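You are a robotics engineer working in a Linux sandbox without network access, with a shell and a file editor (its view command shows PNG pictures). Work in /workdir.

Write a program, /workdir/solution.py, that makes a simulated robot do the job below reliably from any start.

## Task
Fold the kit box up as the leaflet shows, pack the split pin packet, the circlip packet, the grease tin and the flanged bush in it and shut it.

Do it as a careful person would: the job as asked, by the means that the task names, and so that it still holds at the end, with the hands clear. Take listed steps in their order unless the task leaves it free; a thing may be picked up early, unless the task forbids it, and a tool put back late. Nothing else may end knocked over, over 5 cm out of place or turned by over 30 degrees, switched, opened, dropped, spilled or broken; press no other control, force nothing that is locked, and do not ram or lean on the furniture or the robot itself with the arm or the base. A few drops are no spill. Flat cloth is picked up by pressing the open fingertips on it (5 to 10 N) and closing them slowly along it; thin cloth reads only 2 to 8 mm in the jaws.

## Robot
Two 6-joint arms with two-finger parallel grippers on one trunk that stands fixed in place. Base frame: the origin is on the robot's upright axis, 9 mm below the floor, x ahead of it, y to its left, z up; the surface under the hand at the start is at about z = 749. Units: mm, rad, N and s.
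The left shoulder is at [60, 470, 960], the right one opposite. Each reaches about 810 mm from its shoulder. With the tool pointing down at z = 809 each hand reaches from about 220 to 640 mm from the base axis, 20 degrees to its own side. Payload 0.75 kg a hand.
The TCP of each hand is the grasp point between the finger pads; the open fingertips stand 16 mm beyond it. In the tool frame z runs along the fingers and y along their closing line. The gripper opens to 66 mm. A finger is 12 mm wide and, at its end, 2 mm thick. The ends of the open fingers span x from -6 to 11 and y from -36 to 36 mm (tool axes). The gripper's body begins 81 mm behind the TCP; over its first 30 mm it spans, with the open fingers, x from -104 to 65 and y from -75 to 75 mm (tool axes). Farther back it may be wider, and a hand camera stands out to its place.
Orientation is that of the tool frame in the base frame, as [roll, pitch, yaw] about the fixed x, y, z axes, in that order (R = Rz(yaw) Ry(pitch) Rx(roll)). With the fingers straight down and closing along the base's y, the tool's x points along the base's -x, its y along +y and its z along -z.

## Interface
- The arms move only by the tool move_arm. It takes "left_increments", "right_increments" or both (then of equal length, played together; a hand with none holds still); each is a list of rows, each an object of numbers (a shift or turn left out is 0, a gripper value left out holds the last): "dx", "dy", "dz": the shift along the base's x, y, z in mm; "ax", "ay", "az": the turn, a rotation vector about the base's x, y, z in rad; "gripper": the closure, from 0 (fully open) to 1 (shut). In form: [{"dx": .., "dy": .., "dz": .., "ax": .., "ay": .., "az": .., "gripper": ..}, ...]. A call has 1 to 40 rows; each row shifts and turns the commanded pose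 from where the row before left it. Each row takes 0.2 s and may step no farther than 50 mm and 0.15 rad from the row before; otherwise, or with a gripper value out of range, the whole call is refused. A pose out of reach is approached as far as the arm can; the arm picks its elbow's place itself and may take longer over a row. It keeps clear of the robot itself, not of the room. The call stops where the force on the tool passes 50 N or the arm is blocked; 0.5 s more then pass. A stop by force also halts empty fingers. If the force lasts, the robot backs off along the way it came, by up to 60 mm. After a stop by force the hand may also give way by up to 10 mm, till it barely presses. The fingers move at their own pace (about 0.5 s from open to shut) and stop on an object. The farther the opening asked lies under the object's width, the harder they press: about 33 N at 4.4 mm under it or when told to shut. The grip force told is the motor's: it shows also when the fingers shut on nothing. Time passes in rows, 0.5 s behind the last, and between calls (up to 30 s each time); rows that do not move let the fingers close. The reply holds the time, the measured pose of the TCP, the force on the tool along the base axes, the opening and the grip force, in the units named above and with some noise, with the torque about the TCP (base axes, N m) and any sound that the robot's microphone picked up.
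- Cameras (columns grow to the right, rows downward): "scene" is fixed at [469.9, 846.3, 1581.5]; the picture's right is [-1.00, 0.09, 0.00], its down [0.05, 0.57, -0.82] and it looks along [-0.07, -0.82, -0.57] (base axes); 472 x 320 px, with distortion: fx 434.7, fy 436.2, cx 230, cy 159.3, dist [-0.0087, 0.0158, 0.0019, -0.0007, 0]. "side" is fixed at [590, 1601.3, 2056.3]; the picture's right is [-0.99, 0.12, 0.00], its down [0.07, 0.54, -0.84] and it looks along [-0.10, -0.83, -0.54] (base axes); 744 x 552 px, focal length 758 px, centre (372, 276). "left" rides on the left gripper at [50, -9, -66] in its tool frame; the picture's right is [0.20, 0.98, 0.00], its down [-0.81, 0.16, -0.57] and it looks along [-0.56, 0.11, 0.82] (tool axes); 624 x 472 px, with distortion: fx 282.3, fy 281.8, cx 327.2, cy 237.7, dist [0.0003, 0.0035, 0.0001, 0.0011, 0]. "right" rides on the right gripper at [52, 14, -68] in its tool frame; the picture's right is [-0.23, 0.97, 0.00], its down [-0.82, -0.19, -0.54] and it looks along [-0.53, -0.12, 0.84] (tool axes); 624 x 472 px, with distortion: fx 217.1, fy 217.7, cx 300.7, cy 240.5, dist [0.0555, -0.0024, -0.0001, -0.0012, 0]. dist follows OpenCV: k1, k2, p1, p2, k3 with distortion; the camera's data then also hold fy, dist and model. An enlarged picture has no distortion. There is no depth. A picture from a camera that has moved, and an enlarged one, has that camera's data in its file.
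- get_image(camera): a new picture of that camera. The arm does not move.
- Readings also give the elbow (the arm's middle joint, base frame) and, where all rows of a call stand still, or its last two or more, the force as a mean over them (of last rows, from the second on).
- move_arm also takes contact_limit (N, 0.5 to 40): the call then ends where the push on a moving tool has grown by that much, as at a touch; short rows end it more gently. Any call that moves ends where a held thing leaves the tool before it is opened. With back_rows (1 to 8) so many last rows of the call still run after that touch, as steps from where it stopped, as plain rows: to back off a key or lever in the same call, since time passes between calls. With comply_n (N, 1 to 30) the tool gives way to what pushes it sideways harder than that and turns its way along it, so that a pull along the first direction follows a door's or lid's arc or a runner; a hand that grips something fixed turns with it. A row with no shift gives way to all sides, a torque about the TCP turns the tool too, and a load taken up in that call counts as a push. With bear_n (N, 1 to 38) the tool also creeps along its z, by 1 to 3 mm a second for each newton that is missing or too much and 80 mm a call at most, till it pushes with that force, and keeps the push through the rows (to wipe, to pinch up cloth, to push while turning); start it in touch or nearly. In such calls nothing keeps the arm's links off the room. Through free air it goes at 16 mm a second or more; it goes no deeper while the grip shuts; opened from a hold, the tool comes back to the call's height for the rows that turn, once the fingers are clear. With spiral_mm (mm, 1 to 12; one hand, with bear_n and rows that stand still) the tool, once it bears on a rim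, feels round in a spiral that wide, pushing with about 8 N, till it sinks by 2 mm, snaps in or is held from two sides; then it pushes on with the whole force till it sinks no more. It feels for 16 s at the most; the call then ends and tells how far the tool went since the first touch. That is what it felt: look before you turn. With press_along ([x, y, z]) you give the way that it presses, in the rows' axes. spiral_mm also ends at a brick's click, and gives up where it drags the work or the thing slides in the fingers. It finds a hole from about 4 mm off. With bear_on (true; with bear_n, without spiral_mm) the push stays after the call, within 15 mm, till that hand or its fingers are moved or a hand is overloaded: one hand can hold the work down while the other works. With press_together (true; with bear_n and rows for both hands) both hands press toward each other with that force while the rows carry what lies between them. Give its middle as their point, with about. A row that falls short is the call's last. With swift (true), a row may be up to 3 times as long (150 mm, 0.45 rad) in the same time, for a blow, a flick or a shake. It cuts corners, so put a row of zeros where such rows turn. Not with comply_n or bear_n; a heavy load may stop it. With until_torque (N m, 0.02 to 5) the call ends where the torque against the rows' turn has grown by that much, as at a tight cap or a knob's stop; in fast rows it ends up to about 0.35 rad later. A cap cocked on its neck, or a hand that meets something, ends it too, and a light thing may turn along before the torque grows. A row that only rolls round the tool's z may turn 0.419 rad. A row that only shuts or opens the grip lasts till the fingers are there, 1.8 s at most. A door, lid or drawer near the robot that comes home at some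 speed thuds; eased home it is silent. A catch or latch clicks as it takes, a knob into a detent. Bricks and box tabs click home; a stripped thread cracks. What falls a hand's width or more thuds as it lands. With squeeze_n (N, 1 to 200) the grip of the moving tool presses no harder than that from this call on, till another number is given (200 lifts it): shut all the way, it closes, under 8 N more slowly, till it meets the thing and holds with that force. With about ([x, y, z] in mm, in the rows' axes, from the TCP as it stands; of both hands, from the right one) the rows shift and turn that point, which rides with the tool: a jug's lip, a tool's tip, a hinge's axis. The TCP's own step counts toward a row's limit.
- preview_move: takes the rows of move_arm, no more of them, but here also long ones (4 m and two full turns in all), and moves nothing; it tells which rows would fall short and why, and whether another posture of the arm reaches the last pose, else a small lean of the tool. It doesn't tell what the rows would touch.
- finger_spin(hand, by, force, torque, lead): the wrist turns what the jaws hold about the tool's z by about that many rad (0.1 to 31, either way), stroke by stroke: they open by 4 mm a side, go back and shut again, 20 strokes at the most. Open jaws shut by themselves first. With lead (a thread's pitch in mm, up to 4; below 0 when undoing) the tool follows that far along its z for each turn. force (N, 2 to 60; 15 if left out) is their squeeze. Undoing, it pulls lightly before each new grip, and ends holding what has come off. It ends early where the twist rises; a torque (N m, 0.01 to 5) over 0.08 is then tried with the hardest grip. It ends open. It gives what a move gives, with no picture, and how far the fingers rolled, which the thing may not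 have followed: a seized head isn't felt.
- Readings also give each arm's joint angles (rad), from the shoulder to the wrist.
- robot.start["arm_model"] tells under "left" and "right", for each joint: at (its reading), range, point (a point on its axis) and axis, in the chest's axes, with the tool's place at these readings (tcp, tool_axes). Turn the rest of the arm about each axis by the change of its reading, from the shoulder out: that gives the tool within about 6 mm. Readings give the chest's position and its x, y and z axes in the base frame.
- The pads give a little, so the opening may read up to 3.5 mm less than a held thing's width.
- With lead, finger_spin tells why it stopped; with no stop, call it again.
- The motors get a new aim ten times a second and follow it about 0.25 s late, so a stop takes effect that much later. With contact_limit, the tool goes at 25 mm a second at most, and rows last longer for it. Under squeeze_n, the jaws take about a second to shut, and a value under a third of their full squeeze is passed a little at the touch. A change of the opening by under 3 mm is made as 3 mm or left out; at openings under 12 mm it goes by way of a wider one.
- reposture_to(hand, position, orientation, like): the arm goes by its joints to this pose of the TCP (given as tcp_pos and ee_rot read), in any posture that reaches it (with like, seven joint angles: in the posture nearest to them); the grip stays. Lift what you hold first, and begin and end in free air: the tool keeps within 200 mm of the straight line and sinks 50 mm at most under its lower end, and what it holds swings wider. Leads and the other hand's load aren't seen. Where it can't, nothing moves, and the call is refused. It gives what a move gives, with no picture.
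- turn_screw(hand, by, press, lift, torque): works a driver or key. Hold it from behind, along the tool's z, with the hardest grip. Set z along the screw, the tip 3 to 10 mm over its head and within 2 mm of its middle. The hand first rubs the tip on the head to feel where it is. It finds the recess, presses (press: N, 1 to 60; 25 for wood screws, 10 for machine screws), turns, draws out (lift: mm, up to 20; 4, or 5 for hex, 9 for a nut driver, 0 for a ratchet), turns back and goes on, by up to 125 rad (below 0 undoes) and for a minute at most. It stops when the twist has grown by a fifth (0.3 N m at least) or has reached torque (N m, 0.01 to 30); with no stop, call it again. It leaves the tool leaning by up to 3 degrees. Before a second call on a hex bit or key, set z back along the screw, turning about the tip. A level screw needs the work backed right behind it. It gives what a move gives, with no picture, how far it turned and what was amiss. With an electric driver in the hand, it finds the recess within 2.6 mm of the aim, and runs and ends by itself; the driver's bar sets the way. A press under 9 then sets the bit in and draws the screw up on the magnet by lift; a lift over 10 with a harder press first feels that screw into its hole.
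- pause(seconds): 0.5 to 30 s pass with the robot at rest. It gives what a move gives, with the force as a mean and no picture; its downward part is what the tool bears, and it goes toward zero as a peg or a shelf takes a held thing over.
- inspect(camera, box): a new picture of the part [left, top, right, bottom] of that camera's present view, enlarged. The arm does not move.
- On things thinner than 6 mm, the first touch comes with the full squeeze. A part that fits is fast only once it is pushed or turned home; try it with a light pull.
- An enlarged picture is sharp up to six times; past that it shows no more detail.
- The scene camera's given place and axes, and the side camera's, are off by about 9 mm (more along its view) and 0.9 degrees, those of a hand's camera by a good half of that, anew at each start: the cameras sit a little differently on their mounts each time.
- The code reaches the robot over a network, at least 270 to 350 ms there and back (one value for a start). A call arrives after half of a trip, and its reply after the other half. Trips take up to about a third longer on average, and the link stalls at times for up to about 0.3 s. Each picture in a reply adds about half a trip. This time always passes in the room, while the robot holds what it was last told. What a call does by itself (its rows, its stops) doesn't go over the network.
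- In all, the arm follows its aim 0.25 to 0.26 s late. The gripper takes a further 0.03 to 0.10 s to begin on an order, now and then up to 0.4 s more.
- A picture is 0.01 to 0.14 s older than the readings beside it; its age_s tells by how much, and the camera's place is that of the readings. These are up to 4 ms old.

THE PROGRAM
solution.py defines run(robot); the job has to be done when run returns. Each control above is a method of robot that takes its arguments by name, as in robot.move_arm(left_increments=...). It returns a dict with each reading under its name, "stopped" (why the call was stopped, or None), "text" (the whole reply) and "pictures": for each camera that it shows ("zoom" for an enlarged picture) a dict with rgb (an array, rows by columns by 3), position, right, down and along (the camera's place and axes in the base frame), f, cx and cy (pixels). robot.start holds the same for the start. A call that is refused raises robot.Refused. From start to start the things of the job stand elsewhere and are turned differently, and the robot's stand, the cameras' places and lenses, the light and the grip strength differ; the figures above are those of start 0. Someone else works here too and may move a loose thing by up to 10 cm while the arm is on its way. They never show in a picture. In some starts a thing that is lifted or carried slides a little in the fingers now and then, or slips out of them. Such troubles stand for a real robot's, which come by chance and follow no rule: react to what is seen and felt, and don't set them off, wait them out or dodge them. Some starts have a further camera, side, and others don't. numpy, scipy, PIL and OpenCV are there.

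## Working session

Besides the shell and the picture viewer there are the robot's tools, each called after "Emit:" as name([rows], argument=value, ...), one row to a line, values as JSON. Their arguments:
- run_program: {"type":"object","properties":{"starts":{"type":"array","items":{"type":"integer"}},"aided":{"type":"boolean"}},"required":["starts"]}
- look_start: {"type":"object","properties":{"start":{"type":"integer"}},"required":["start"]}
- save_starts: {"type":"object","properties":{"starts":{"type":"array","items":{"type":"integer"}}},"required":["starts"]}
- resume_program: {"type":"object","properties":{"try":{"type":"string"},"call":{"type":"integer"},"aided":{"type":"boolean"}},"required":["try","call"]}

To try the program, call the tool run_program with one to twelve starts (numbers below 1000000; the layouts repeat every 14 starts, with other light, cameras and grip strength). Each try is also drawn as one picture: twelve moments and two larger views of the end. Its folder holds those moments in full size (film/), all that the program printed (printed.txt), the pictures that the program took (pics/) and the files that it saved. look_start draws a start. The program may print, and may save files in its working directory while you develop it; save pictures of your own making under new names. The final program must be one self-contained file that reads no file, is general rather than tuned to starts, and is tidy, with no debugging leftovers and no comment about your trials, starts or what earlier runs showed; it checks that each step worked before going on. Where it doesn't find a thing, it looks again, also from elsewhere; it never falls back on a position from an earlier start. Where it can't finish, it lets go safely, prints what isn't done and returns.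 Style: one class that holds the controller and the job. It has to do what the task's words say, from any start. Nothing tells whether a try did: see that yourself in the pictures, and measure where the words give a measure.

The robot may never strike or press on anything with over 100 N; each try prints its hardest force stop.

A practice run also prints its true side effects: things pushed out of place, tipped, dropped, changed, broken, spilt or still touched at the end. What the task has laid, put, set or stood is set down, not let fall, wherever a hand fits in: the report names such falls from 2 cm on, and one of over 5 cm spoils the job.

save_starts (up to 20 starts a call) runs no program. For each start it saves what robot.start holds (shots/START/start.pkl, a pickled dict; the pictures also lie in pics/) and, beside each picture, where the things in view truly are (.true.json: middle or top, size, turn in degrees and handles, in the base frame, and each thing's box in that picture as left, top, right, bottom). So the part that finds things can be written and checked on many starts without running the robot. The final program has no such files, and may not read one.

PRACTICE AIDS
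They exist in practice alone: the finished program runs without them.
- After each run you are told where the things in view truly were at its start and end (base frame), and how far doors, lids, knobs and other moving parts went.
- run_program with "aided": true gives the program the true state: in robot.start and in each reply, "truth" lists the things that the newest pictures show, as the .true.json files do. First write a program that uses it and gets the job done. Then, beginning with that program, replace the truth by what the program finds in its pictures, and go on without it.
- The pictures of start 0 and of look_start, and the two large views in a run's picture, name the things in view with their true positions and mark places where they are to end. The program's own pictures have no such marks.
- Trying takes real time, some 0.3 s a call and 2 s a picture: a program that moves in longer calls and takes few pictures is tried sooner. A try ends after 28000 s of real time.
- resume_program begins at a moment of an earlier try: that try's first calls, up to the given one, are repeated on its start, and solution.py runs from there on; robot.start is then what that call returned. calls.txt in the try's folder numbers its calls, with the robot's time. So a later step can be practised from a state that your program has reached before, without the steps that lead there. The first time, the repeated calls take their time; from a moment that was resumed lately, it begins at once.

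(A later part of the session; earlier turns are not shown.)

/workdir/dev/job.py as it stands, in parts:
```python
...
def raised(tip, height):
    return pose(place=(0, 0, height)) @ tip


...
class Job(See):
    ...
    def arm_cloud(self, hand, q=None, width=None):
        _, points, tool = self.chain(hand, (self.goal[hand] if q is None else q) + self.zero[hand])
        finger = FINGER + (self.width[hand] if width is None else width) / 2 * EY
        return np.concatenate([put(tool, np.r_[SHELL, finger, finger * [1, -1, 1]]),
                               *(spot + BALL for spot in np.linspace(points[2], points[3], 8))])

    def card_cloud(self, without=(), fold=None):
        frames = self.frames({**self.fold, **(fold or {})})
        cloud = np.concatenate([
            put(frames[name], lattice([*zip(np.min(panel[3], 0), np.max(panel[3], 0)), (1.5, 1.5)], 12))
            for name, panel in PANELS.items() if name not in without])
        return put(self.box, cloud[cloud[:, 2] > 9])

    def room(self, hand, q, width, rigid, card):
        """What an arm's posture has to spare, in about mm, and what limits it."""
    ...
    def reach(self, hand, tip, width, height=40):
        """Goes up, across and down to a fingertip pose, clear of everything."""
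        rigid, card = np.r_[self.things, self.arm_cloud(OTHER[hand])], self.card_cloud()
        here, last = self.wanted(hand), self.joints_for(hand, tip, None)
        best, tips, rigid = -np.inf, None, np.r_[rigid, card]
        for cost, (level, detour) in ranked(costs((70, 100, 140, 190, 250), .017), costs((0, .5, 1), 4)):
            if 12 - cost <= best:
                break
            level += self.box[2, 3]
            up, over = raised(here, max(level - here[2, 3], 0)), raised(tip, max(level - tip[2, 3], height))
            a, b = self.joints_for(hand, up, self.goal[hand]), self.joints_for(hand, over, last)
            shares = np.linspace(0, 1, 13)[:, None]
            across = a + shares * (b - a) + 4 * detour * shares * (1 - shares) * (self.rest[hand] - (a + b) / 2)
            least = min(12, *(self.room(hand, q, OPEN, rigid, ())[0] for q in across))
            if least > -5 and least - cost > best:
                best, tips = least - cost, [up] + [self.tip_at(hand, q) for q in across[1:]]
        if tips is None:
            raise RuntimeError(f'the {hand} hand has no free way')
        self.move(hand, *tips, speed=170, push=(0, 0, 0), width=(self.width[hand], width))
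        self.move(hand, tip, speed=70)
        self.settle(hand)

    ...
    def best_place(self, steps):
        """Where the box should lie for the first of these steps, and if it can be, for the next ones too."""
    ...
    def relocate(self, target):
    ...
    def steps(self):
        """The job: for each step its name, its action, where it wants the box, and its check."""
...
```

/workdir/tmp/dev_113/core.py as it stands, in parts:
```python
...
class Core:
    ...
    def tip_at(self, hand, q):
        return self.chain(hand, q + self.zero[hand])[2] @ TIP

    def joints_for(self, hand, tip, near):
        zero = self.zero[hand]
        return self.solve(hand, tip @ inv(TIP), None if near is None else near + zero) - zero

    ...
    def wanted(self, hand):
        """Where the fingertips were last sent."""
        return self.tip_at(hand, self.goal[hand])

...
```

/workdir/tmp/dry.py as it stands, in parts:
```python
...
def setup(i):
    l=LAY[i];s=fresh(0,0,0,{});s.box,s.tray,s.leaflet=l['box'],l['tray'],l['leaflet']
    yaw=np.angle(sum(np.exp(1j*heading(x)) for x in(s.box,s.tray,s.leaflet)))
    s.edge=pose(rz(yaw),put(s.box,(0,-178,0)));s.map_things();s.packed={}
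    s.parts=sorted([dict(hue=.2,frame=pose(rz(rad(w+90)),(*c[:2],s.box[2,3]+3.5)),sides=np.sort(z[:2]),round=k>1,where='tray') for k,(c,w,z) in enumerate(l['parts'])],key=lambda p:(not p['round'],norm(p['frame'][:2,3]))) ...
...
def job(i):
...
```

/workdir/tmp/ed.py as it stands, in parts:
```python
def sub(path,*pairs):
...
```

```bash
cd /workdir; sed -n 310,420p dev/core.py
```

```text
                    raise RuntimeError(f"a move was {fault.split(' (the')[0]}")
                print('  slip stop', slip[1])  # dev
                count = int(slip[1]) - (done + int(slip[1]) == length)
            done += count
        for hand in tracks:
            if hand + ' hand out of reach' in self.now['text']:
                print('  out of reach', hand)  # dev
                self.resume(hand)
                if norm((self.tip(hand) - self.tip_at(hand, tracks[hand][-1][0]))[:3, 3]) > 12:
                    raise RuntimeError(f'the {hand} hand fell short')
            elif free and norm(self.push[hand]) < .01:
                self.learn_lag(hand, np.abs(self.goal[hand] - before[hand]).max())

    def resume(self, hand):
        """Takes the commanded pose up again after a stop, which leaves the arm floating where it is."""
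        q = self.goal[hand] = self.joints(hand)
        self.push[hand], self.drift[hand] = np.zeros(3), np.zeros(6)
        self.aim[hand] = self.chain(hand, q - self.lag_terms(hand, q, self.drift[hand]) @ self.lag[hand])[2]
        self.lag_spread[hand][:6, :6] += np.diag([4, 4, 4, 12, 12, 12]) ** 2

    def track(self, hand, tips, speed, push=None, width=None, slack=.02):
        """Rows through the fingertip poses, eased in and out; push and width change on the way."""
        rate, last = min(.55, speed / 60), self.wanted(hand)
        postures, places, times = [self.goal[hand]], [-1], [0]
        for index, tip in enumerate(tips):
            length, angle = norm(tip[:3, 3] - last[:3, 3]), norm(turn_of(tip[:3, :3] @ last[:3, :3].T))
            count = int(max(length / 8, angle / .03)) + 1
            for share in np.arange(1, count + 1) / count:
                q = self.joints_for(hand, blend(last, tip, share), postures[-1])
                times.append(times[-1] + max(length / count / speed, angle / count / rate,
                                             np.abs(q - postures[-1]).max() / rate / 1.2, 1e-3))
                postures.append(q)
                places.append(index - 1 + share)
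            last = tip
        asked, postures = postures, np.clip(postures, LOW, HIGH)
        if np.abs(postures - asked)[1:].max() > slack:
            raise RuntimeError(f'the {hand} hand cannot reach')
        count = int(np.ceil(times[-1] / .2)) + 2
        pace = np.minimum(1, np.minimum(np.arange(1, count + 1) / 2, np.arange(count, 0, -1) / 3))
        pushes = np.vstack([self.push[hand], self.push[hand] if push is None else push])
        widths = np.atleast_1d(self.width[hand] if width is None else width)
        rows = []
        for share in np.cumsum(pace) / pace.sum():
            place = np.interp(share * times[-1], times, places)
            stage = share if len(pushes) == 2 else place + 1
            rows.append((np.array([np.interp(share * times[-1], times, column) for column in postures.T]),
                         np.array([np.interp(stage, np.arange(len(pushes)), column) for column in pushes.T]),
                         np.interp(place, np.arange(len(widths)), widths)))
        return rows

    def move(self, hand, *tips, speed=100, push=None, width=None, free=True):
        self.play({hand: self.track(hand, tips or [self.wanted(hand)], speed, push, width)}, free)

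    def withdraw(self, hand, *tips, speed=100):
        """A move away from the work, in which a joint may stay at its limit."""
        self.play({hand: self.track(hand, tips, speed, slack=np.inf)})

    def settle(self, hand, within=1.0):
        for _ in range(3):
            if norm(self.tip(hand)[:3, 3] - self.wanted(hand)[:3, 3]) < within:
                break
            goal, self.goal[hand] = self.goal[hand], self.joints(hand)
            self.play({hand: [(goal, self.push[hand], self.width[hand])]})

    def wait(self, seconds):
        if not self.dry:
            self.now = self.robot.pause(seconds=seconds)

    def swing(self, hand, q, width=None):
        """Goes through free air by the joints."""
        start = self.goal[hand]
        tips = [self.tip_at(hand, start + share * (q - start)) for share in np.linspace(0, 1, 13)[1:]]
        self.move(hand, *tips, speed=170, width=width)

    # ------------------------------------------------------------------ cameras

    @staticmethod
    def lens_pose(shot):
        u, _, v = np.linalg.svd(np.c_[shot['right'], shot['down'], shot['along']])
        return pose(u @ v, shot['position'])

    @staticmethod
    def pixels(shot, points):
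        """Projects points given in the camera's frame."""
        depth = np.maximum(points[..., 2], 1e-3)
        x, y = points[..., 0] / depth, points[..., 1] / depth
        k = shot.get('dist', np.zeros(5))
        r = np.minimum(x * x + y * y, 3.5)
        gain = 1 + r * (k[0] + r * (k[1] + r * k[4]))
        a, b = np.clip(x, -2, 2), np.clip(y, -2, 2)
        u = x * gain + 2 * k[2] * a * b + k[3] * (r + 2 * a * a)
        v = y * gain + 2 * k[3] * a * b + k[2] * (r + 2 * b * b)
        return np.stack([shot['f'] * u + shot['cx'], shot.get('fy', shot['f']) * v + shot['cy']], -1)

    def hulls(self, hand, q, width):
        """The arm as convex lumps, each given by its corners."""
        _, points, tool = self.chain(hand, q + self.zero[hand])
        crank = points[1] + rz(q[0]) @ ry(q[1]) @ (UPPER_ARM * EZ)
        return ([put(tool, (FINGER + width / 2 * EY) * [1, s, 1]) for s in (1, -1)]
                + [put(tool, list(itertools.product(*block))) for block in BLOCKS]
                + [np.r_[points[2] + BALL, points[3] + BALL], np.r_[points[1] + 1.6 * BALL, points[2] + BALL, crank + BALL]])

    def shoot(self, camera, about=None, radius=200):
        """A picture with its true camera pose and a mask of what the arms leave in sight."""
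        if about is None:
            shot = dict(self.robot.get_image(camera=camera)['pictures'][camera])
        else:
            lens = self.lens[camera]
            centre = put(inv(self.fixed[camera]), about)
            middle, reach = self.pixels(lens, centre), lens['f'] * radius / centre[2] * np.array([1.25, .85])
            size = 2 * np.array([lens['cx'], lens['cy']])
```

```bash
cd /workdir; sed -n 460,740p dev/job.py
```

```text
            if not self.dry and self.now['right_grasp_force'] < 2.5 and self.fold['top'] + self.fold['inner'] < 10:
                raise RuntimeError('the edge did not come up')
            self.follow(hold(*right)[2])
            self.move(LEFT, *sweep(*left)[1:3], speed=40, free=False)
            self.tell('under', LEFT, RIGHT)
            self.move(RIGHT, push=push / 2)
            self.move(RIGHT, *hold(*right)[2:4], speed=7, width=(57, OPEN), push=push / 2 * EZ)
            self.move(RIGHT, hold(*right)[4], speed=30)
        self.move(RIGHT, push=-19 * EZ - self.box[:3, 1])
        self.ease(RIGHT, 28)
        self.tell('leaned', LEFT, RIGHT)
        self.follow(hold(*right)[4])
        tips = sweep(*left)
        self.move(LEFT, tips[2], speed=40, free=False)
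        self.move(LEFT, *tips[3:], speed=20, push=[6 * self.crease('front')[:3, :3] @ ray(a) for a in (105, 120, 132, 142)])
        self.tell('top', LEFT, RIGHT)
        self.move(LEFT, *tips[-2:2:-1], raised(tips[1], 12), tips[0], speed=40, push=(0, 0, 0), free=False)
        self.move(RIGHT, push=-3 * EZ)
        self.move(RIGHT, hold(*right)[3], speed=30)
        self.lift(RIGHT)
        self.look({'top': 33, 'inner': 2})

    def push_front(self):
        """The left hand's lower fingertip raises the front wall against the sides and bears on it; the right hand holds the floor."""
        front, top, inner = (self.fold[name] for name in FRONT)
        first, last, forces = ((6, 20, 5), (74, 20, 5), (0, 2, 4, 4, 4, 4)) if front < 20 else ((6, 2, 0), (88, 6, 1), (0, 1, 1, 2, 2, 3))
        stages = np.array([(front, top, inner), *np.linspace(np.add(first, (front, top, inner)), np.add(last, (0, top, inner)), 5),
                           (86, 80, inner + 5)])
        stages[:, 1] = np.minimum(stages[:, 1], np.maximum(167 - inner - stages[:, 0], top))
        points = [49.2 * ray(a) + 7 * ray(b) + (14 if inner < 40 else 3) * ray(c) - 2 * ray(c + 90) for a, b, c in stages.cumsum(1)]
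        points.insert(0, points[0] + (36 * ray(14) if front < 20 else max(38 * ray(front + top + inner)[0] + 14, 20) * EX))

        def path(along, first, more, slant, twist):
            leans = np.interp([point[0] for point in points], (-25, 70), (first + more, first))
            tips = [self.crease('front', along) @ pose(rz(rad(twist)), point) @ held(-OPEN / 2 * ray(-lean), lean, 1, slant)
                    for point, lean in zip(points, leans)]
            return [raised(tips[0], 50), *tips]
        options = ranked(costs((-85, -60), .1, -85), costs(range(30, 56, 5), .2, 40), costs((0, 10, 20), .1),
                         costs(range(-30, 21, 10), .1), costs((0, -15, -30), .1))
        options = [option for option in options if sum(option[1][1:3]) <= 60 and sum(option[1][3:]) >= -45]
        spots = {(x, y): abs(x + 20) / 40 + y / 5 for x in (-50, -20, 20, 50) for y in (10, 25, 40)}
        hook = self.hooking(self.swept(LEFT, path(-85, 45, 10, -10, -30)[-1:], OPEN))
        folds = [dict(zip(FRONT, stage)) for stage in stages[::2]]
        later = [NOTHING] * len(points) + [self.swept(RIGHT, hook[:6:2], HOOK)]
        way = self.team_up(LEFT, path, options, OPEN, spots, FRONT, folds, OPEN, later)
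        self.move(RIGHT, push=self.push[RIGHT] * EZ - 2.5 * self.box[:3, 1])
        self.look()
        tips = path(*way)[1:]
        self.reach(LEFT, tips[0], OPEN)
        pushes = [force * self.crease('front')[:3, :3] @ ray(angle + 135) for force, angle in zip(forces, stages[:, 0])]
        self.move(LEFT, tips[1], speed=25, free=False)
        self.play({LEFT: self.track(LEFT, tips[2:4], 25, pushes[1:3]),
                   RIGHT: self.track(RIGHT, [self.wanted(RIGHT)], 25, self.push[RIGHT] - forces[2] * self.box[:3, 1])})
        self.tell('front', LEFT, RIGHT)
        self.move(LEFT, *tips[4:], speed=30, push=pushes[3:] + [2 * self.box[:3, 1] - 6 * EZ])
        self.tell('front', LEFT, RIGHT)
        self.move(LEFT, pose(place=-self.box[:3, 1]) @ self.tip(LEFT), speed=10, push=self.box[:3, 1] - 9 * EZ)
        self.tell('front', LEFT, RIGHT)
        if not 42 < (self.tip(LEFT) - self.box)[2, 3] - OPEN / 2 * abs(self.tip(LEFT)[2, 1]) < 72:
            raise RuntimeError('the finger is not on the front wall')
        self.lift(RIGHT)
        self.look({'front': 89, 'top': (stages[-1, 1] + top + 25) / 2, 'inner': inner + 3})
        self.tell('front', LEFT)
        if self.fold['front'] < 68:
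            raise RuntimeError('the front wall is not up')

    def leaning(self, spots, overhang, skew, least=40):
        """The ways in which the back of the left hand's shut fingers can lie on a wall's top edge."""
        def path(spot, lean, swivel, roll):
            place = put(self.box, spot)
            axes = self.pointing(LEFT, place, lean, swivel, roll + swivel)
            ahead = unit(axes[:, 2] * [1, 1, 0])
            tip = pose(axes, place + overhang * ahead + (2 - overhang * np.tan(rad(67.4 - lean))) * EZ)
            return [tip, raised(tip, 40)]
        options = []
        for cost, option in ranked(spots, costs(range(least, 66, 5), .2, 43), costs(range(-60, 61, 10), .05), costs((90, -90))):
            inward = -np.sign(option[0][0]) * EX if abs(option[0][0]) > 95 else EY
            square = unit(path(*option)[0][:2, 2]) @ (self.box[:3, :3] @ inward)[:2]
            if square > np.cos(rad(skew)):
                options.append((cost + 5 * (1 - square), option))
        return path, sorted(options)

    def lean_on(self, *where):
        path, options = self.leaning(*where)
        return path(*self.choose(LEFT, path, options, 0))[0]

    def hooking(self, rigid=None):
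        """The right hand's way over the front wall: the inner finger rolls it over, the outer one keeps it upright."""
        stages = ((-26, 82, 8, 56), (-36, 65, 8, 56), (-39, 49, 8, 56), (-41, 45, 6, 40), (-36, 28, -4, 38), (-33, 9.5, -11, 36),
                  (-5, 13, -11, 0), (-7, 12, -1, 0), (-10, 7.5, -11, 0), (-9, 15, 5, 0))

        def path(flip, along, slant, twist):
            return [self.crease('front', along) @ pose(rz(rad(twist))) @ held((x, 0, z) + width / 2 * ray(-lean), lean, flip, slant)
                    for x, z, lean, width in stages]
        options = ranked(FLIPS, costs((40, 55, 70), .1, 55), costs((-10, 0, 10, 20), .2), costs((0, 8, -8), .4))
        options = [option for option in options if option[1][1] + option[1][2] <= 80]
        return path(*self.choose(RIGHT, path, options, HOOK, rigid))

    def hook(self, tips):
        """The right hand rolls the inner wall down; where the ears are in its way, the left lets the front wall back."""
        self.squeeze = 200
        self.reach(RIGHT, self.box @ tips[0], 56, 20)
        for _ in range(4):
            self.move(RIGHT, *self.box @ tips[1:3], speed=20, push=np.outer((4, 6), -EZ))
            self.tell('hook', RIGHT, LEFT)
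            if (self.tip(RIGHT) - self.wanted(RIGHT))[2, 3] < 5:
                break
            self.move(RIGHT, self.box @ tips[0], speed=30, push=(0, 0, 0), free=False)
            self.move(LEFT, pose(place=2 * EZ - 5 * self.box[:3, 1]) @ self.wanted(LEFT), speed=10)
            self.tell('eased', LEFT)
        for force in (2, 4, 6):
            self.move(RIGHT, self.wanted(RIGHT), self.box @ tips[3], speed=10, push=force * self.box[:3, 1] - 8 * EZ, width=(self.width[RIGHT], 40))
            self.tell('hook', RIGHT)
            self.look({'front': 89, 'top': 82, 'inner': 20, ('front ear', 1): 90, ('front ear', -1): 90})
            short = (tips[3] - inv(self.box) @ self.tip(RIGHT))[1, 3]
            print('  short', round(short, 1))  # dev
            if short < 6 + force:
                break
        if short > 20:
            raise RuntimeError('the front wall does not come upright')
        self.move(RIGHT, self.wanted(RIGHT), *self.box @ tips[4:6], speed=15, push=np.outer((8, 8, 3), -EZ) + self.box[:3, 1], width=(40, 36, 36))
        self.tell('hook', RIGHT)
        self.move(LEFT, raised(self.tip(LEFT), 8), speed=8, push=(0, 0, 0), free=False)
        self.withdraw(LEFT, backed(raised(self.wanted(LEFT), 10), 50))

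    def pinch(self, tips, anew):
        """Shuts the right hand on the doubled wall; tabs that stick on the floor are eased by a low grip and a lift."""
        shut, upright, low, high = self.box @ tips
        self.squeeze = 200
        for count in range(7):
            if count or anew:
                self.move(RIGHT, low, speed=20, push=-2 * EZ, width=self.now['right_gripper_width'] + 7)
                self.tell('low', RIGHT)
                self.move(RIGHT, width=0)
                self.tell('low', RIGHT)
                self.move(RIGHT, high, speed=12, push=(0, 0, 0), free=False)
                self.tell('high', RIGHT)
            else:
                self.move(RIGHT, shut, speed=20, width=0, push=-EZ)
                self.tell('hook', RIGHT)
            self.move(RIGHT, upright, speed=20, push=-EZ)
            self.tell('hook', RIGHT)
            if self.dry or self.now['right_gripper_width'] < 10:
                break
        self.check_grip(RIGHT, 7, 18)
        across = tips[1]
        twist = pose(place=across[:3, 3]) @ pose(rz(-np.arctan(across[0, 1] / across[1, 1]))) @ pose(place=-across[:3, 3])
        self.look(PINCHED, self.box @ twist)

    def press_ridge(self, planned):
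        """The left hand presses the pinched wall's tabs home; for want of room the right draws the box back first."""
        for share in (.5, 1, None):
            try:
                tip = self.lean_on({(x, -63.5, 54): abs(x + 55) / 10 for x in (-70, -55)}, 15, 50)
                break
            except RuntimeError:
                if share is None:
                    raise
                target = blend(self.box, planned, share)
                self.move(RIGHT, target @ inv(self.box) @ self.wanted(RIGHT), speed=30)
                self.look(PINCHED, target)
        self.squeeze = 6
        self.move(RIGHT)
        self.press(LEFT, tip, 0, 12)
        for force in (20, 26, 32):
            self.tell('ridge', LEFT, RIGHT)
            if not self.clicked:
                self.move(RIGHT, push=(14 - force) * EZ)
                self.move(LEFT, tip, push=-force * EZ)
        self.move(RIGHT, width=14, push=(0, 0, 0), free=False)
        self.move(LEFT, push=-22 * EZ)
        self.tell('ridge', LEFT, RIGHT)

    def fold_front(self):
        planned, standing, self.clicked = self.box, self.fold['front'] > 80, self.dry
        if not standing:
            self.push_front()
        tips = inv(self.box) @ self.hooking()
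        if standing:
            self.reach(RIGHT, self.box @ tips[5], 36)
        else:
            self.hook(tips)
        self.lock(tips[6:], planned, standing)

    def lock(self, tips, planned, anew):
        for count in range(3):
            self.pinch(tips, anew or count)
            self.press_ridge(planned)
            if self.clicked:
                break
            self.lift(LEFT)
        else:
            raise RuntimeError('the tabs did not click')
        self.move(RIGHT, width=30, free=False)
        self.withdraw(RIGHT, backed(self.wanted(RIGHT), 60))
        self.lift(LEFT)
        self.look(LOCKED)
        self.check_lock()

    def check_lock(self):
        if self.clicked and self.fold['front'] > 78:
            self.fold.update(LOCKED)
            self.fast = {*self.fast, *LOCKED}

    def handles(self):
        """The panels by which the box can be slid: the walls that stand, or else a wing."""
        standing = [name for name in (('side', 1), ('side', -1), 'front', ('wing', 1)) if self.fold[name] > 60]
        return [name for name in standing if name != ('wing', 1)] or standing

    def carry(self, target):
        """Slides the box to a new place by one of its walls."""
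        def path(name, along, flip, slant):
            angle = self.fold[name]
            grip = inv(self.box) @ self.crease(name, along) @ held(28 * ray(angle) - 3.5 * (name == 'front') * EX, 90 - angle, flip, slant)
            tips = [blend(self.box, target, share) @ grip for share in np.linspace(0, 1, 5)]
            return [raised(tips[0], 50), *tips, raised(tips[-1], 50)]
        walls = costs(self.handles())
        options = ranked(walls, costs((0, 30) if ('wing', 1) in walls else (-40, 0, 40), .02), FLIPS, costs(range(-30, 31, 15), .1))
        tips = path(*self.choose(RIGHT, path, options, 30, card=self.card_cloud([*walls, *FRONT, ('front ear', 1), ('front ear', -1)])))
        self.squeeze = 20
        self.reach(RIGHT, tips[1], 36)
        self.move(RIGHT, width=0, free=False)
        self.check_grip(RIGHT, .9, 16)
        self.move(RIGHT, *tips[2:-1], speed=50, free=False)
        self.tell('carried', RIGHT)
        self.move(RIGHT, width=36, free=False)
        self.move(RIGHT, tips[-1])
        self.look(place=target)

    def hold_wall(self):
        if not self.pressing(LEFT):
            self.clear(RIGHT)
            self.press(LEFT, self.lean_on({(-100, y, 50.7): abs(y - 20) / 8 for y in (-20, 0, 20)}, 27, 68), 0, 18)

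    def fold_wing(self, name):
        alongs = costs((0, 14, 28), .1, 14)
        self.mind_platform([{name: 25}])
        self.clear(LEFT)
        if self.fold[name] < 17:
            self.prise(name, 40.8, alongs)
        if 17 <= self.fold[name] < 65:
            self.let_back(name, *self.bend(name, 40.8, 138, alongs))
        if self.fold[name] >= 65:
            self.overfold(name, alongs, -46, ((20, OPEN), (29, 54), (33, 41), (32, 31), (22, 23), (5, 20)), .5)
            self.look({name: 99})

    def raise_back(self):
        alongs = costs((-50, -25, 0, 25, 50), .03)
        self.hold_wall()
        if self.fold['flap'] < 17:
            (self.undercut if self.attempt % 2 else self.prise)('flap', 40.1, alongs)
        if self.fold['flap'] < 17:
            return
        stages = ((0, 0, 60), (12, 8, 48), (30, 12, 44), (50, 12, 42), (68, 12, 42), (85, 14, 42))
        (flip, along, slant), radius = self.bend('flap', 40.1, 98, alongs, [dict(zip(('back', 'lid', 'flap'), stage)) for stage in stages])
        tips = [self.crease('flap', along, {'back': back, 'lid': lid}) @ held(radius * ray(flap) + 3 * EX, 90 - flap, flip, slant)
                for back, lid, flap in stages]
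        pulls = [force * self.crease('back')[:3, :3] @ ray(stage[0] + 30) for force, stage in zip((3, 4, 3, 1, 0, 0), stages)]
        for tip, pull in zip(tips, pulls):
            self.move(RIGHT, tip, speed=45, push=pull, free=False)
            self.tell('back', RIGHT)
        self.wait(3)
        self.move(RIGHT, *tips[-2:2:-1], speed=50, free=False)
        self.move(RIGHT, width=30, free=False)
        self.withdraw(RIGHT, backed(self.wanted(RIGHT), 45))
        self.lift(LEFT)
        self.fast = {*self.fast, *itertools.product(('wing', 'back ear'), (1, -1))}
        self.look({'back': 38, 'lid': 6, 'flap': 45})

    def lower_lid(self):
        """The right hand brings the lid forward by its top, or from its hinge up if it is creased already."""
        start = np.array([self.fold['back'], self.fold['lid']])
        creased = start[1] > 28 and start.sum() > 80 and self.attempt % 3 < 2
        stages = [*np.linspace(start, (90, 54), 5), (89, 54)] if start[1] > 20 else [*np.linspace(start, (82, 18), 5), (89, 27), (89, 40), (89, 54)]
        sweep = [self.card_cloud(fold={'back': back, 'lid': lid}) for back, lid in stages]
        sweep = [cloud[cloud[:, 2] > self.box[2, 3] + 75] for cloud in sweep]

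        def by_top(along, rake, lean, roll):
            tips, hinge = [], self.crease('back', along)
            for back, total in np.cumsum(stages, 1):
                tilt, normal = np.interp(total, (45, 100), (rake, 0)), ray(total - 90)
```

```bash
cd /workdir; sed -n 820,960p dev/job.py; sed -n 1290,1384p dev/job.py; cat tmp/dry.py
```

```text
        self.tell('eased', LEFT)
        self.move(RIGHT, behind, speed=20, push=(0, 0, 0), free=False)
        self.tell('left', LEFT)
        self.fold.update(back=88, lid=79, flap=95)

    def press_lid(self):
        """The right hand takes the lid over from the left and presses it level."""
        def path(spot, lean, roll):
            places = [put(self.box, (spot, -35, z)) for z in (85, 75, 53.5)]
            return [pose(self.pointing(RIGHT, place, lean, 0, roll), place) for place in places]
        options = ranked(costs((40, 70), .03), costs((0, 10, 20, 30), .2), costs(range(-135, 136, 45), .01))
        tips = path(*self.choose(RIGHT, path, options, 0))
        self.reach(RIGHT, tips[0], 0)
        self.move(RIGHT, tips[1], speed=15, push=-2 * EZ)
        self.tell('over', RIGHT, LEFT)
        if self.push[LEFT].any():
            self.move(LEFT, raised(self.wanted(LEFT), 3), speed=10, width=self.width[LEFT] + 10, push=(0, 0, 0), free=False)
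            self.withdraw(LEFT, backed(self.wanted(LEFT), 70), speed=40)
        self.tell('gone', RIGHT)
        self.move(RIGHT, tips[2], speed=20, push=-3 * EZ)
        self.tell('shut', RIGHT)
        self.move(RIGHT, push=-np.clip(3 + 2 * (self.tip(RIGHT) - tips[2])[2, 3], 3, 12) * EZ)
        self.wait(8)
        self.tell('shut', RIGHT)
        self.lift(RIGHT, 120)
        self.fold.update(back=89, lid=91, flap=86)

    def shut(self):
        self.clear(LEFT)
        if self.fold['back'] + self.fold['lid'] < 163:
            self.lower_lid()
            self.tuck()
        self.press_lid()
        if not self.dry:
            self.review()

    # ------------------------------------------------------------------ where the box is to lie

    def rehearse(self, action, box):
        """The least room that the hands would have in an action with the box at this place."""
        double = copy.copy(self)
        double.dry, double.spare, double.box, double.fold = True, 18, box, dict(self.fold)
        double.goal, double.width = {hand: self.rest[hand] for hand in HANDS}, dict(self.width)
        double.push = dict.fromkeys(HANDS, np.zeros(3))
        try:
            action(double)
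        except RuntimeError:
            return -np.inf
        return double.spare

    def margins(self, boxes, points):
        """For points of the box at several places: their distances from all that bounds the work."""
        spots = np.einsum('nij,kj->nki', boxes[:, :3, :3], points) + boxes[:, None, :3, 3]
        margins = {hand: -norm((spots - self.shoulder[hand])[..., :2], axis=2) for hand in HANDS}
        for name, frame, half in (('tray', self.tray, TRAY[:2] + 4), ('leaflet', self.leaflet @ pose(place=150 * EY), (210, 150))):
            outside = np.abs(put(inv(frame), spots)[..., :2]) - half
            margins[name] = norm(np.maximum(outside, 0), axis=2) + np.minimum(outside.max(2), 0)
        return dict(margins, platform=spots[..., 0], edge=put(inv(self.edge), spots)[..., 1])

    def shortfall(self, boxes, wishes):
        return norm([np.zeros(len(boxes))] + [np.maximum(limit - self.margins(boxes, np.array([(x, y, 0)]))[kind][:, 0], 0)
                                              for kind, x, y, limit in wishes], axis=0)

    def crowding(self, boxes, gap):
        frames = self.frames(self.fold)
        points = np.concatenate([put(frames[name], np.linspace((*a, 0), (*b, 0), int(norm(np.subtract(a, b)) / 23) + 1, False))
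                                 for name, (*_, ring) in PANELS.items() for a, b in zip(ring, ring[1:] + ring[:1])])
        margins = self.margins(boxes, points)
        worst = np.max([(gap - margins['tray']) * (points[:, 2] < 22), gap - margins['leaflet'], -40 - margins['edge'],
                        (170 - margins['platform']) * (points[:, 2] > 15)], axis=(0, 2))
        return np.maximum(worst, 0)

    def best_place(self, steps):
        """Where the box should lie for the first of these steps, and if it can be, for the next ones too."""
        action, wishes = steps[0][1:3]
        stuck = self.attempt in (2, 4) and not (self.parts or self.packed)
        best = self.rehearse(action, self.box) + 2 - 20 * stuck - self.shortfall(self.box[None], wishes)[0] / 8, self.box
        self.tried = [round(max(best[0], -99))]  # dev
        if best[0] > 6 or np.isfinite(best[0]) and not (stuck or self.handles()):
            return self.box
        boxes = np.array([pose(rz(rad(yaw)), (x, y, self.box[2, 3])) for x in range(230, 460, 12)
                          for y in range(-380, 0, 12) for yaw in range(-170, -84, 5)])
        cost = self.shortfall(boxes, wishes) + self.apart(boxes, self.box) / 25 + 60 * stuck * (self.apart(boxes, self.box) < 50)
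        cost += sum(.25 * .75 ** k * np.minimum(self.shortfall(boxes, step[2]), 40) for k, step in enumerate(steps[1:5]))
        boxes, cost = boxes[cost < cost.min() + 110], cost[cost < cost.min() + 110]
        cost += self.crowding(boxes, 18) ** 2 / 8
        boxes, cost = boxes[cost.argsort()[:400]], np.sort(cost)[:400]
        cost += 3 * np.max([self.crowding(np.array([blend(self.box, box, share) for box in boxes]), 0) for share in (.3, .6)], 0)
        cost += np.random.default_rng(0).uniform(0, 4 * self.attempt, len(cost))
        least = cost.min()
        for count in range(20):
            box, loss = boxes[cost.argmin()], (cost.min() - least) / 8
            if best[0] > 6 - loss - count / 2 or np.isinf(loss):
                break
            room = self.rehearse(action, box)
            self.tried.append((round(cost.min()), round(max(room, -99))))  # dev
            best = max(best, (min(room, 8) - loss, box), key=lambda entry: entry[0])
            cost[self.apart(boxes, box) < 20] = np.inf
        return best[1]

    @staticmethod
    def apart(boxes, box):
        return norm((boxes - box)[..., :2, 3], axis=-1) + 150 * norm((boxes - box)[..., :2, 0], axis=-1)

    def relocate(self, target):
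        for _ in range(4):
            gap = self.apart(self.box, target)
            if gap < 12:
                return
            self.note('move to', target[:2, 3], round(deg(heading(target))), self.tried)
            self.clear(LEFT)
            if self.handles():
                self.carry(target)
            else:
                self.shift(target)
                if self.apart(self.box, target) > max(.6 * gap, 25):
                    self.fold_wing(('wing', 1))

    def map_things(self, tray=True):
        """The points that the hands keep clear of."""
        self.things = put(self.leaflet, [LEAFLET * [x, up, up] for x in np.linspace(-1, 1, 19) for up in np.linspace(0, 1, 14)])
        if tray:
            filled = np.r_[border(TRAY, 10)[0] + 9 * EZ, lattice([(-84, 84), (-102, 102), (18, 18)], 21)]
            self.things = np.r_[self.things, put(self.tray, filled)]

    def survey(self):
        """Calibrates the arms and the cameras on the flat blank, and finds the tray and the leaflet."""
        shots, zero, mount = [self.shoot(hand) for hand in HANDS], dict(self.zero), dict(self.mount)
        self.swing(LEFT, self.rest[LEFT])
        for left in (2, 1, 0):
            try:
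                self.find_blank()
                self.take_stock(shots + self.calibrate())
                break
            except RuntimeError as error:
                if not left:
                    raise
                print(f'survey: {error}')
                self.zero, self.mount = dict(zero), dict(mount)
                shots = list(self.look_round())
        self.find_rests()
            width = min(self.now[hand + '_gripper_width'] + (15 if self.fast or hand == LEFT else OPEN), OPEN)
            for way in (backed(raised(self.tip(hand), 25), 35), raised(self.tip(hand), 50)):
                try:
                    self.move(hand, self.tip(hand), push=(0, 0, 0), free=False)
                    self.move(hand, raised(self.wanted(hand), 5), width=width, free=False)
                    self.withdraw(hand, way, speed=40)
                    break
                except (RuntimeError, self.robot.Refused) as error:
                    print(f'letting go: {error}')

    def review(self, view=0):
        """Takes the hands away and sees anew how the box stands."""
        self.let_go()
        self.parts = []
        self.map_things()
        with contextlib.suppress(RuntimeError):
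            self.look()
        for hand in HANDS:
            self.clear(hand)
        shots = self.glance() + [self.hover(RIGHT, put(self.box, (0, 60, 30)), 240, view)]
        self.refit(shots)
        self.check_lock()

    def work(self):
        """Goes on with the first step that is not done, and returns the names of those left."""
        steps, tries, upsets = self.steps(), [], 0
        while True:
            try:
                if upsets:
                    self.review(upsets - 1)
                left = [step for step in steps if not step[3]()]
                if not left or tries.count(left[0][0]) == 8:
                    return [step[0] for step in left]
                name, action = left[0][:2]
                self.attempt, upsets = tries.count(name), 0
                tries.append(name)
                self.begin(steps.index(left[0]), name)
                if action is type(self).pack and not self.parts:
                    self.scan()
                if not any(part['where'] in INSIDE for part in self.parts):
                    self.relocate(self.best_place(left))
                action(self)
                self.map_things()
            except (RuntimeError, ValueError, self.robot.Refused) as error:
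                print(f'{tries[-1]}: {error}')
                upsets += 1
                if upsets > 3:
                    return [step[0] for step in steps if not step[3]()]

    def run(self):
        left = ['find the box, the tray and the leaflet']
        try:
            self.survey()
            left = self.work()
            if left:
                self.let_go()
            for hand in HANDS:
                self.clear(hand)
        except (RuntimeError, self.robot.Refused) as error:
            print(error)
        print('Not done: ' + ', '.join(left) if left else 'The box is folded, packed and shut.')

    def steps(self):
        """The job: for each step its name, its action, where it wants the box, and its check."""
        def panel(name, action, angle, *wishes):
            return (f"fold the {'right' if name[1] > 0 else 'left'} {name[0]}", lambda job: action(job, name), wishes,
                    lambda: self.fold[name] > angle)

        def side(name, *wishes):
            first = panel(name, kind.raise_side, 67, *wishes)
            return first, (first[0].replace('fold', 'square'), lambda job: job.square_side(name), wishes, lambda: name in self.squared)
        kind = type(self)
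        sides = [side(('side', 1), ('platform', 150, 10, 225), ('platform', 146, -128, 190), (RIGHT, 0, 0, -500)),
                 side(('side', -1), (RIGHT, -150, 0, -565), ('tray', -150, 0, 40), ('platform', 110, -128, 190))]
        return [
            *itertools.chain(*sorted(sides, key=lambda pair: -min(self.rehearse(pair[0][1], self.box), 8))),
            panel(('back ear', 1), kind.fold_ear, 62, ('platform', 110, 68, 280), ('platform', -80, -100, 280), (LEFT, -80, -100, -650)),
            panel(('back ear', -1), kind.fold_ear, 62, (RIGHT, -110, 68, -530), ('platform', -80, -100, 290), (LEFT, -80, -100, -650)),
            panel(('front ear', 1), kind.fold_ear, 62, ('platform', 110, -68, 272), (LEFT, -80, -100, -670)),
            panel(('front ear', -1), kind.fold_ear, 62, (RIGHT, -110, -68, -530), ('platform', -40, -160, 280), (LEFT, -80, -160, -650)),
            ('crease the front wall', kind.start_front,
             [('platform', 96, -165, 194), ('platform', -120, -200, 280), ('edge', 0, -175, 0), (RIGHT, 0, -145, -565), (LEFT, -85, -150, -675)],
             lambda: sum(self.fold[name] for name in FRONT) > 24),
            ('lock the front wall', kind.fold_front,
             [('platform', 96, -165, 198), ('platform', -120, -200, 245), (LEFT, -80, 0, -750), (RIGHT, 40, -70, -540)],
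             lambda: 'front' in self.fast),
            panel(('wing', 1), kind.fold_wing, 87, ('platform', 138, 200, 260), (RIGHT, 0, 200, -440), ('leaflet', 138, 200, 70)),
            panel(('wing', -1), kind.fold_wing, 87, (RIGHT, -138, 200, -560), ('tray', -138, 200, 40), ('leaflet', -138, 200, 70)),
            ('raise the back wall', kind.raise_back,
             [(RIGHT, 0, 294, -560), ('leaflet', 0, 294, 70), (LEFT, -100, 0, -690), (LEFT, -400, 0, -740)],
             lambda: ('wing', 1) in self.fast and self.fold['back'] + self.fold['lid'] > 33),
            *[(f'pack part {count} of 4', kind.pack, [(LEFT, 0, 0, -670)] * (norm(self.tray[:2, 3] - self.shoulder[RIGHT][:2]) > 640).item(),
               lambda count=count: len(self.packed) >= count) for count in (1, 2, 3, 4)],
            ('shut the lid', kind.shut, [(LEFT, -55, -63, -680), ('platform', -55, -180, 230), (RIGHT, 0, 200, -520)],
             lambda: self.fold['back'] + self.fold['lid'] > 174)]
from map import *
LAY=pickle.load(open('/workdir/tmp/layouts.pkl','rb'))
f=lambda P:'(%d,%d,%d)'%(*P[:2,3],round(deg(heading(P))))
def setup(i):
    l=LAY[i];s=fresh(0,0,0,{});s.box,s.tray,s.leaflet=l['box'],l['tray'],l['leaflet']
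    yaw=np.angle(sum(np.exp(1j*heading(x)) for x in(s.box,s.tray,s.leaflet)))
    s.edge=pose(rz(yaw),put(s.box,(0,-178,0)));s.map_things();s.packed={}
    s.parts=sorted([dict(hue=.2,frame=pose(rz(rad(w+90)),(*c[:2],s.box[2,3]+3.5)),sides=np.sort(z[:2]),round=k>1,where='tray') for k,(c,w,z) in enumerate(l['parts'])],key=lambda p:(not p['round'],norm(p['frame'][:2,3])));return s
FROM=int(os.environ.get('FROM',0));TO=int(os.environ.get('TO',99))
def job(i):
    s=setup(i);t=time.time();o=f'{i} {f(s.box)}:';steps=s.steps()
    if FROM: s.fold.update({6:F2,7:{**F2,'top':38,'inner':2},8:F3,11:{**F3,('wing',1):102,('wing',-1):102,'back':38,'lid':6,'flap':45},15:{**F3,('wing',1):102,('wing',-1):102,'back':float(os.environ.get('BACK',38)),'lid':float(os.environ.get('LID',6)),'flap':45}}[FROM])
    for k,st in list(enumerate(steps))[FROM:TO]:
        target=s.best_place(steps[k:]);tag=''.join(w[0] for w in st[0].replace('fold the ','').replace(' the','').split())
        try:
            if s.apart(target,s.box)>=12:
                o+=' ->%s%s'%(f(target),'[%d]'%(len(s.tried)-1))+('!%d'%c if (c:=max(s.crowding(np.array([blend(s.box,target,a) for a in(.25,.5,.75,1)]),0)))>0 else '');s.relocate(target)
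            s.spare=18;st[1](s);o+=' %s%d'%(tag[:3].rstrip('1234'),s.spare)
            if tag[0]=='p':
                h,a,b,w,_,k=s.ferry(s.parts[0],HANDS);o+=h[0];p=s.parts.pop(0);s.packed[k]=dict(p,frame=pose(place=(*put(inv(s.box),b[:3,3])[:2],3)));s.map_things()
        except RuntimeError as e: o+=f' {tag} FAIL {e}';break
    return o+' %ds'%(time.time()-t)
if __name__=='__main__':
    with Pool(2) as p:
        for o in p.imap(job,[int(a) for a in sys.argv[1:]] or range(14)): print(o,flush=True)
```

```bash
cd /workdir/tmp; cat > d2.py <<'E'
from dry import *
for i in (2,9):
    s=setup(i);steps=s.steps()
    print([x[0] for x in steps[:4]])
    for k,st in list(enumerate(steps))[:4]:
        t=s.best_place(steps[k:])
        try:
            s.relocate(t); st[1](s)
        except RuntimeError as e:
            import traceback;traceback.print_exc()
            print(s.goal['right'].round(2), s.wanted('right')[:3,3].round())
            for level in (70,100,140):
                here=s.wanted('right');up=raised(here,max(level+s.box[2,3]-here[2,3],0));a=s.joints_for('right',up,s.goal['right'])
                print(a.round(2),s.room('right',a,66,np.r_[s.things,s.arm_cloud('left'),s.card_cloud()],()))
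            break
E
python d2.py 2>&1 | tail -50
```

```text
Traceback (most recent call last):
  File "/workdir/tmp/d2.py", line 8, in <module>
    s.relocate(t); st[1](s)
                   ~~~~~^^^
  File "/workdir/dev/job.py", line 1360, in <lambda>
    return first, (first[0].replace('fold', 'square'), lambda job: job.square_side(name), wishes, lambda: name in self.squared)
                                                                   ~~~~~~~~~~~~~~~^^^^^^
  File "/workdir/dev/job.py", line 350, in square_side
    self.overfold(name, ALONG_SIDE, -40, ((16, OPEN), (29, 55), (35, 43), (36, 32), (35, 24), (26, 21)), 4)
    ~~~~~~~~~~~~~^^^^^^^^^^^^^^^^^^^^^^^^^^^^^^^^^^^^^^^^^^^^^^^^^^^^^^^^^^^^^^^^^^^^^^^^^^^^^^^^^^^^^^^^^^
  File "/workdir/dev/job.py", line 330, in overfold
    self.press(RIGHT, tips[0], OPEN, 16)
    ~~~~~~~~~~^^^^^^^^^^^^^^^^^^^^^^^^^^
  File "/workdir/dev/job.py", line 191, in press
    self.reach(hand, raised(tip, 6), width)
    ~~~~~~~~~~^^^^^^^^^^^^^^^^^^^^^^^^^^^^^
  File "/workdir/dev/job.py", line 163, in reach
    raise RuntimeError(f'the {hand} hand has no free way')
RuntimeError: the right hand has no free way
Traceback (most recent call last):
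  File "/workdir/tmp/d2.py", line 8, in <module>
    s.relocate(t); st[1](s)
                   ~~~~~^^^
  File "/workdir/dev/job.py", line 1360, in <lambda>
    return first, (first[0].replace('fold', 'square'), lambda job: job.square_side(name), wishes, lambda: name in self.squared)
                                                                   ~~~~~~~~~~~~~~~^^^^^^
  File "/workdir/dev/job.py", line 350, in square_side
    self.overfold(name, ALONG_SIDE, -40, ((16, OPEN), (29, 55), (35, 43), (36, 32), (35, 24), (26, 21)), 4)
    ~~~~~~~~~~~~~^^^^^^^^^^^^^^^^^^^^^^^^^^^^^^^^^^^^^^^^^^^^^^^^^^^^^^^^^^^^^^^^^^^^^^^^^^^^^^^^^^^^^^^^^^
  File "/workdir/dev/job.py", line 330, in overfold
    self.press(RIGHT, tips[0], OPEN, 16)
    ~~~~~~~~~~^^^^^^^^^^^^^^^^^^^^^^^^^^
  File "/workdir/dev/job.py", line 191, in press
    self.reach(hand, raised(tip, 6), width)
    ~~~~~~~~~~^^^^^^^^^^^^^^^^^^^^^^^^^^^^^
  File "/workdir/dev/job.py", line 163, in reach
    raise RuntimeError(f'the {hand} hand has no free way')
RuntimeError: the right hand has no free way
['fold the left side', 'square the left side', 'fold the right side', 'square the right side']
[ 0.93  1.22  0.25  0.07  1.9  -1.24] [383. -23. 827.]
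[ 0.93  1.22  0.25  0.07  1.9  -1.24] (np.float64(-8.000000000000746), 'limits')
[ 0.93  1.21  0.2   0.07  1.96 -1.23] (np.float64(-20.971319122828753), 'limits')
[ 0.93  1.15  0.2   0.07  2.02 -1.23] (np.float64(-20.971319122828753), 'limits')
['fold the left side', 'square the left side', 'fold the right side', 'square the right side']
[0.72 1.22 0.25 0.15 1.91 1.45] [449. -82. 831.]
[0.72 1.22 0.25 0.15 1.91 1.45] (np.float64(-8.000000000003197), 'limits')
[0.72 1.23 0.2  0.15 1.96 1.46] (np.float64(-20.971319122828753), 'limits')
[0.72 1.16 0.2  0.15 2.02 1.47] (np.float64(-20.971319122828753), 'limits')
```

```bash
cd /workdir/tmp; python - <<'E'
from ed import sub
sub('/workdir/dev/job.py',
"""            a, b = self.joints_for(hand, up, self.goal[hand]), self.joints_for(hand, over, last)
""",
"""            a = np.clip(self.joints_for(hand, up, self.goal[hand]), LOW + .04, HIGH - .04)
            b = self.joints_for(hand, over, last)
""",
"""[up] + [self.tip_at(hand, q) for q in across[1:]]""","""[self.tip_at(hand, q) for q in across]""")
E
TO=4 timeout 550 python dry.py | grep -v short
```

```text
0 (269,-138,-136): ls12 ->(362,-224,-110)[1] sls18 rs13 srs18 3s
1 (300,-205,-140): ls3 sls18 ->(386,-236,-120)[1] rs18 srs18 3s
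2 (290,-85,-145): ls8 sls18 ->(386,-200,-145)[1] rs16 srs18 3s
3 (308,-150,-95): ls7 sls7 ->(374,-224,-100)[1] rs17 srs18 2s
4 (301,-158,-121): ls16 sls18 ->(362,-212,-110)[1] rs13 srs18 3s
5 (402,-77,-121): rs-1 ->(374,-200,-120)[1] srs18 ls15 sls17 4s
6 (302,-199,-142): ls12 sls18 ->(374,-224,-115)[1]!0 rs18 srs18 3s
7 (355,-266,-106): rs13 srs18 ls9 sls18 0s
8 (341,-181,-128): ls16 sls18 ->(374,-212,-110)[1] rs18 srs18 3s
9 (357,-153,-129): ls10 sls18 ->(362,-200,-105)[1] rs18 srs18 3s
10 (372,-288,-97): rs18 srs18 ls18 sls18 0s
11 (343,-208,-101): rs11 srs18 ->(326,-248,-85)[1] ls7 sls11 1s
12 (314,-124,-106): ls13 sls18 ->(362,-104,-105)[1] rs9 srs17 4s
13 (362,-285,-101): rs17 srs18 ls17 sls17 0s
```

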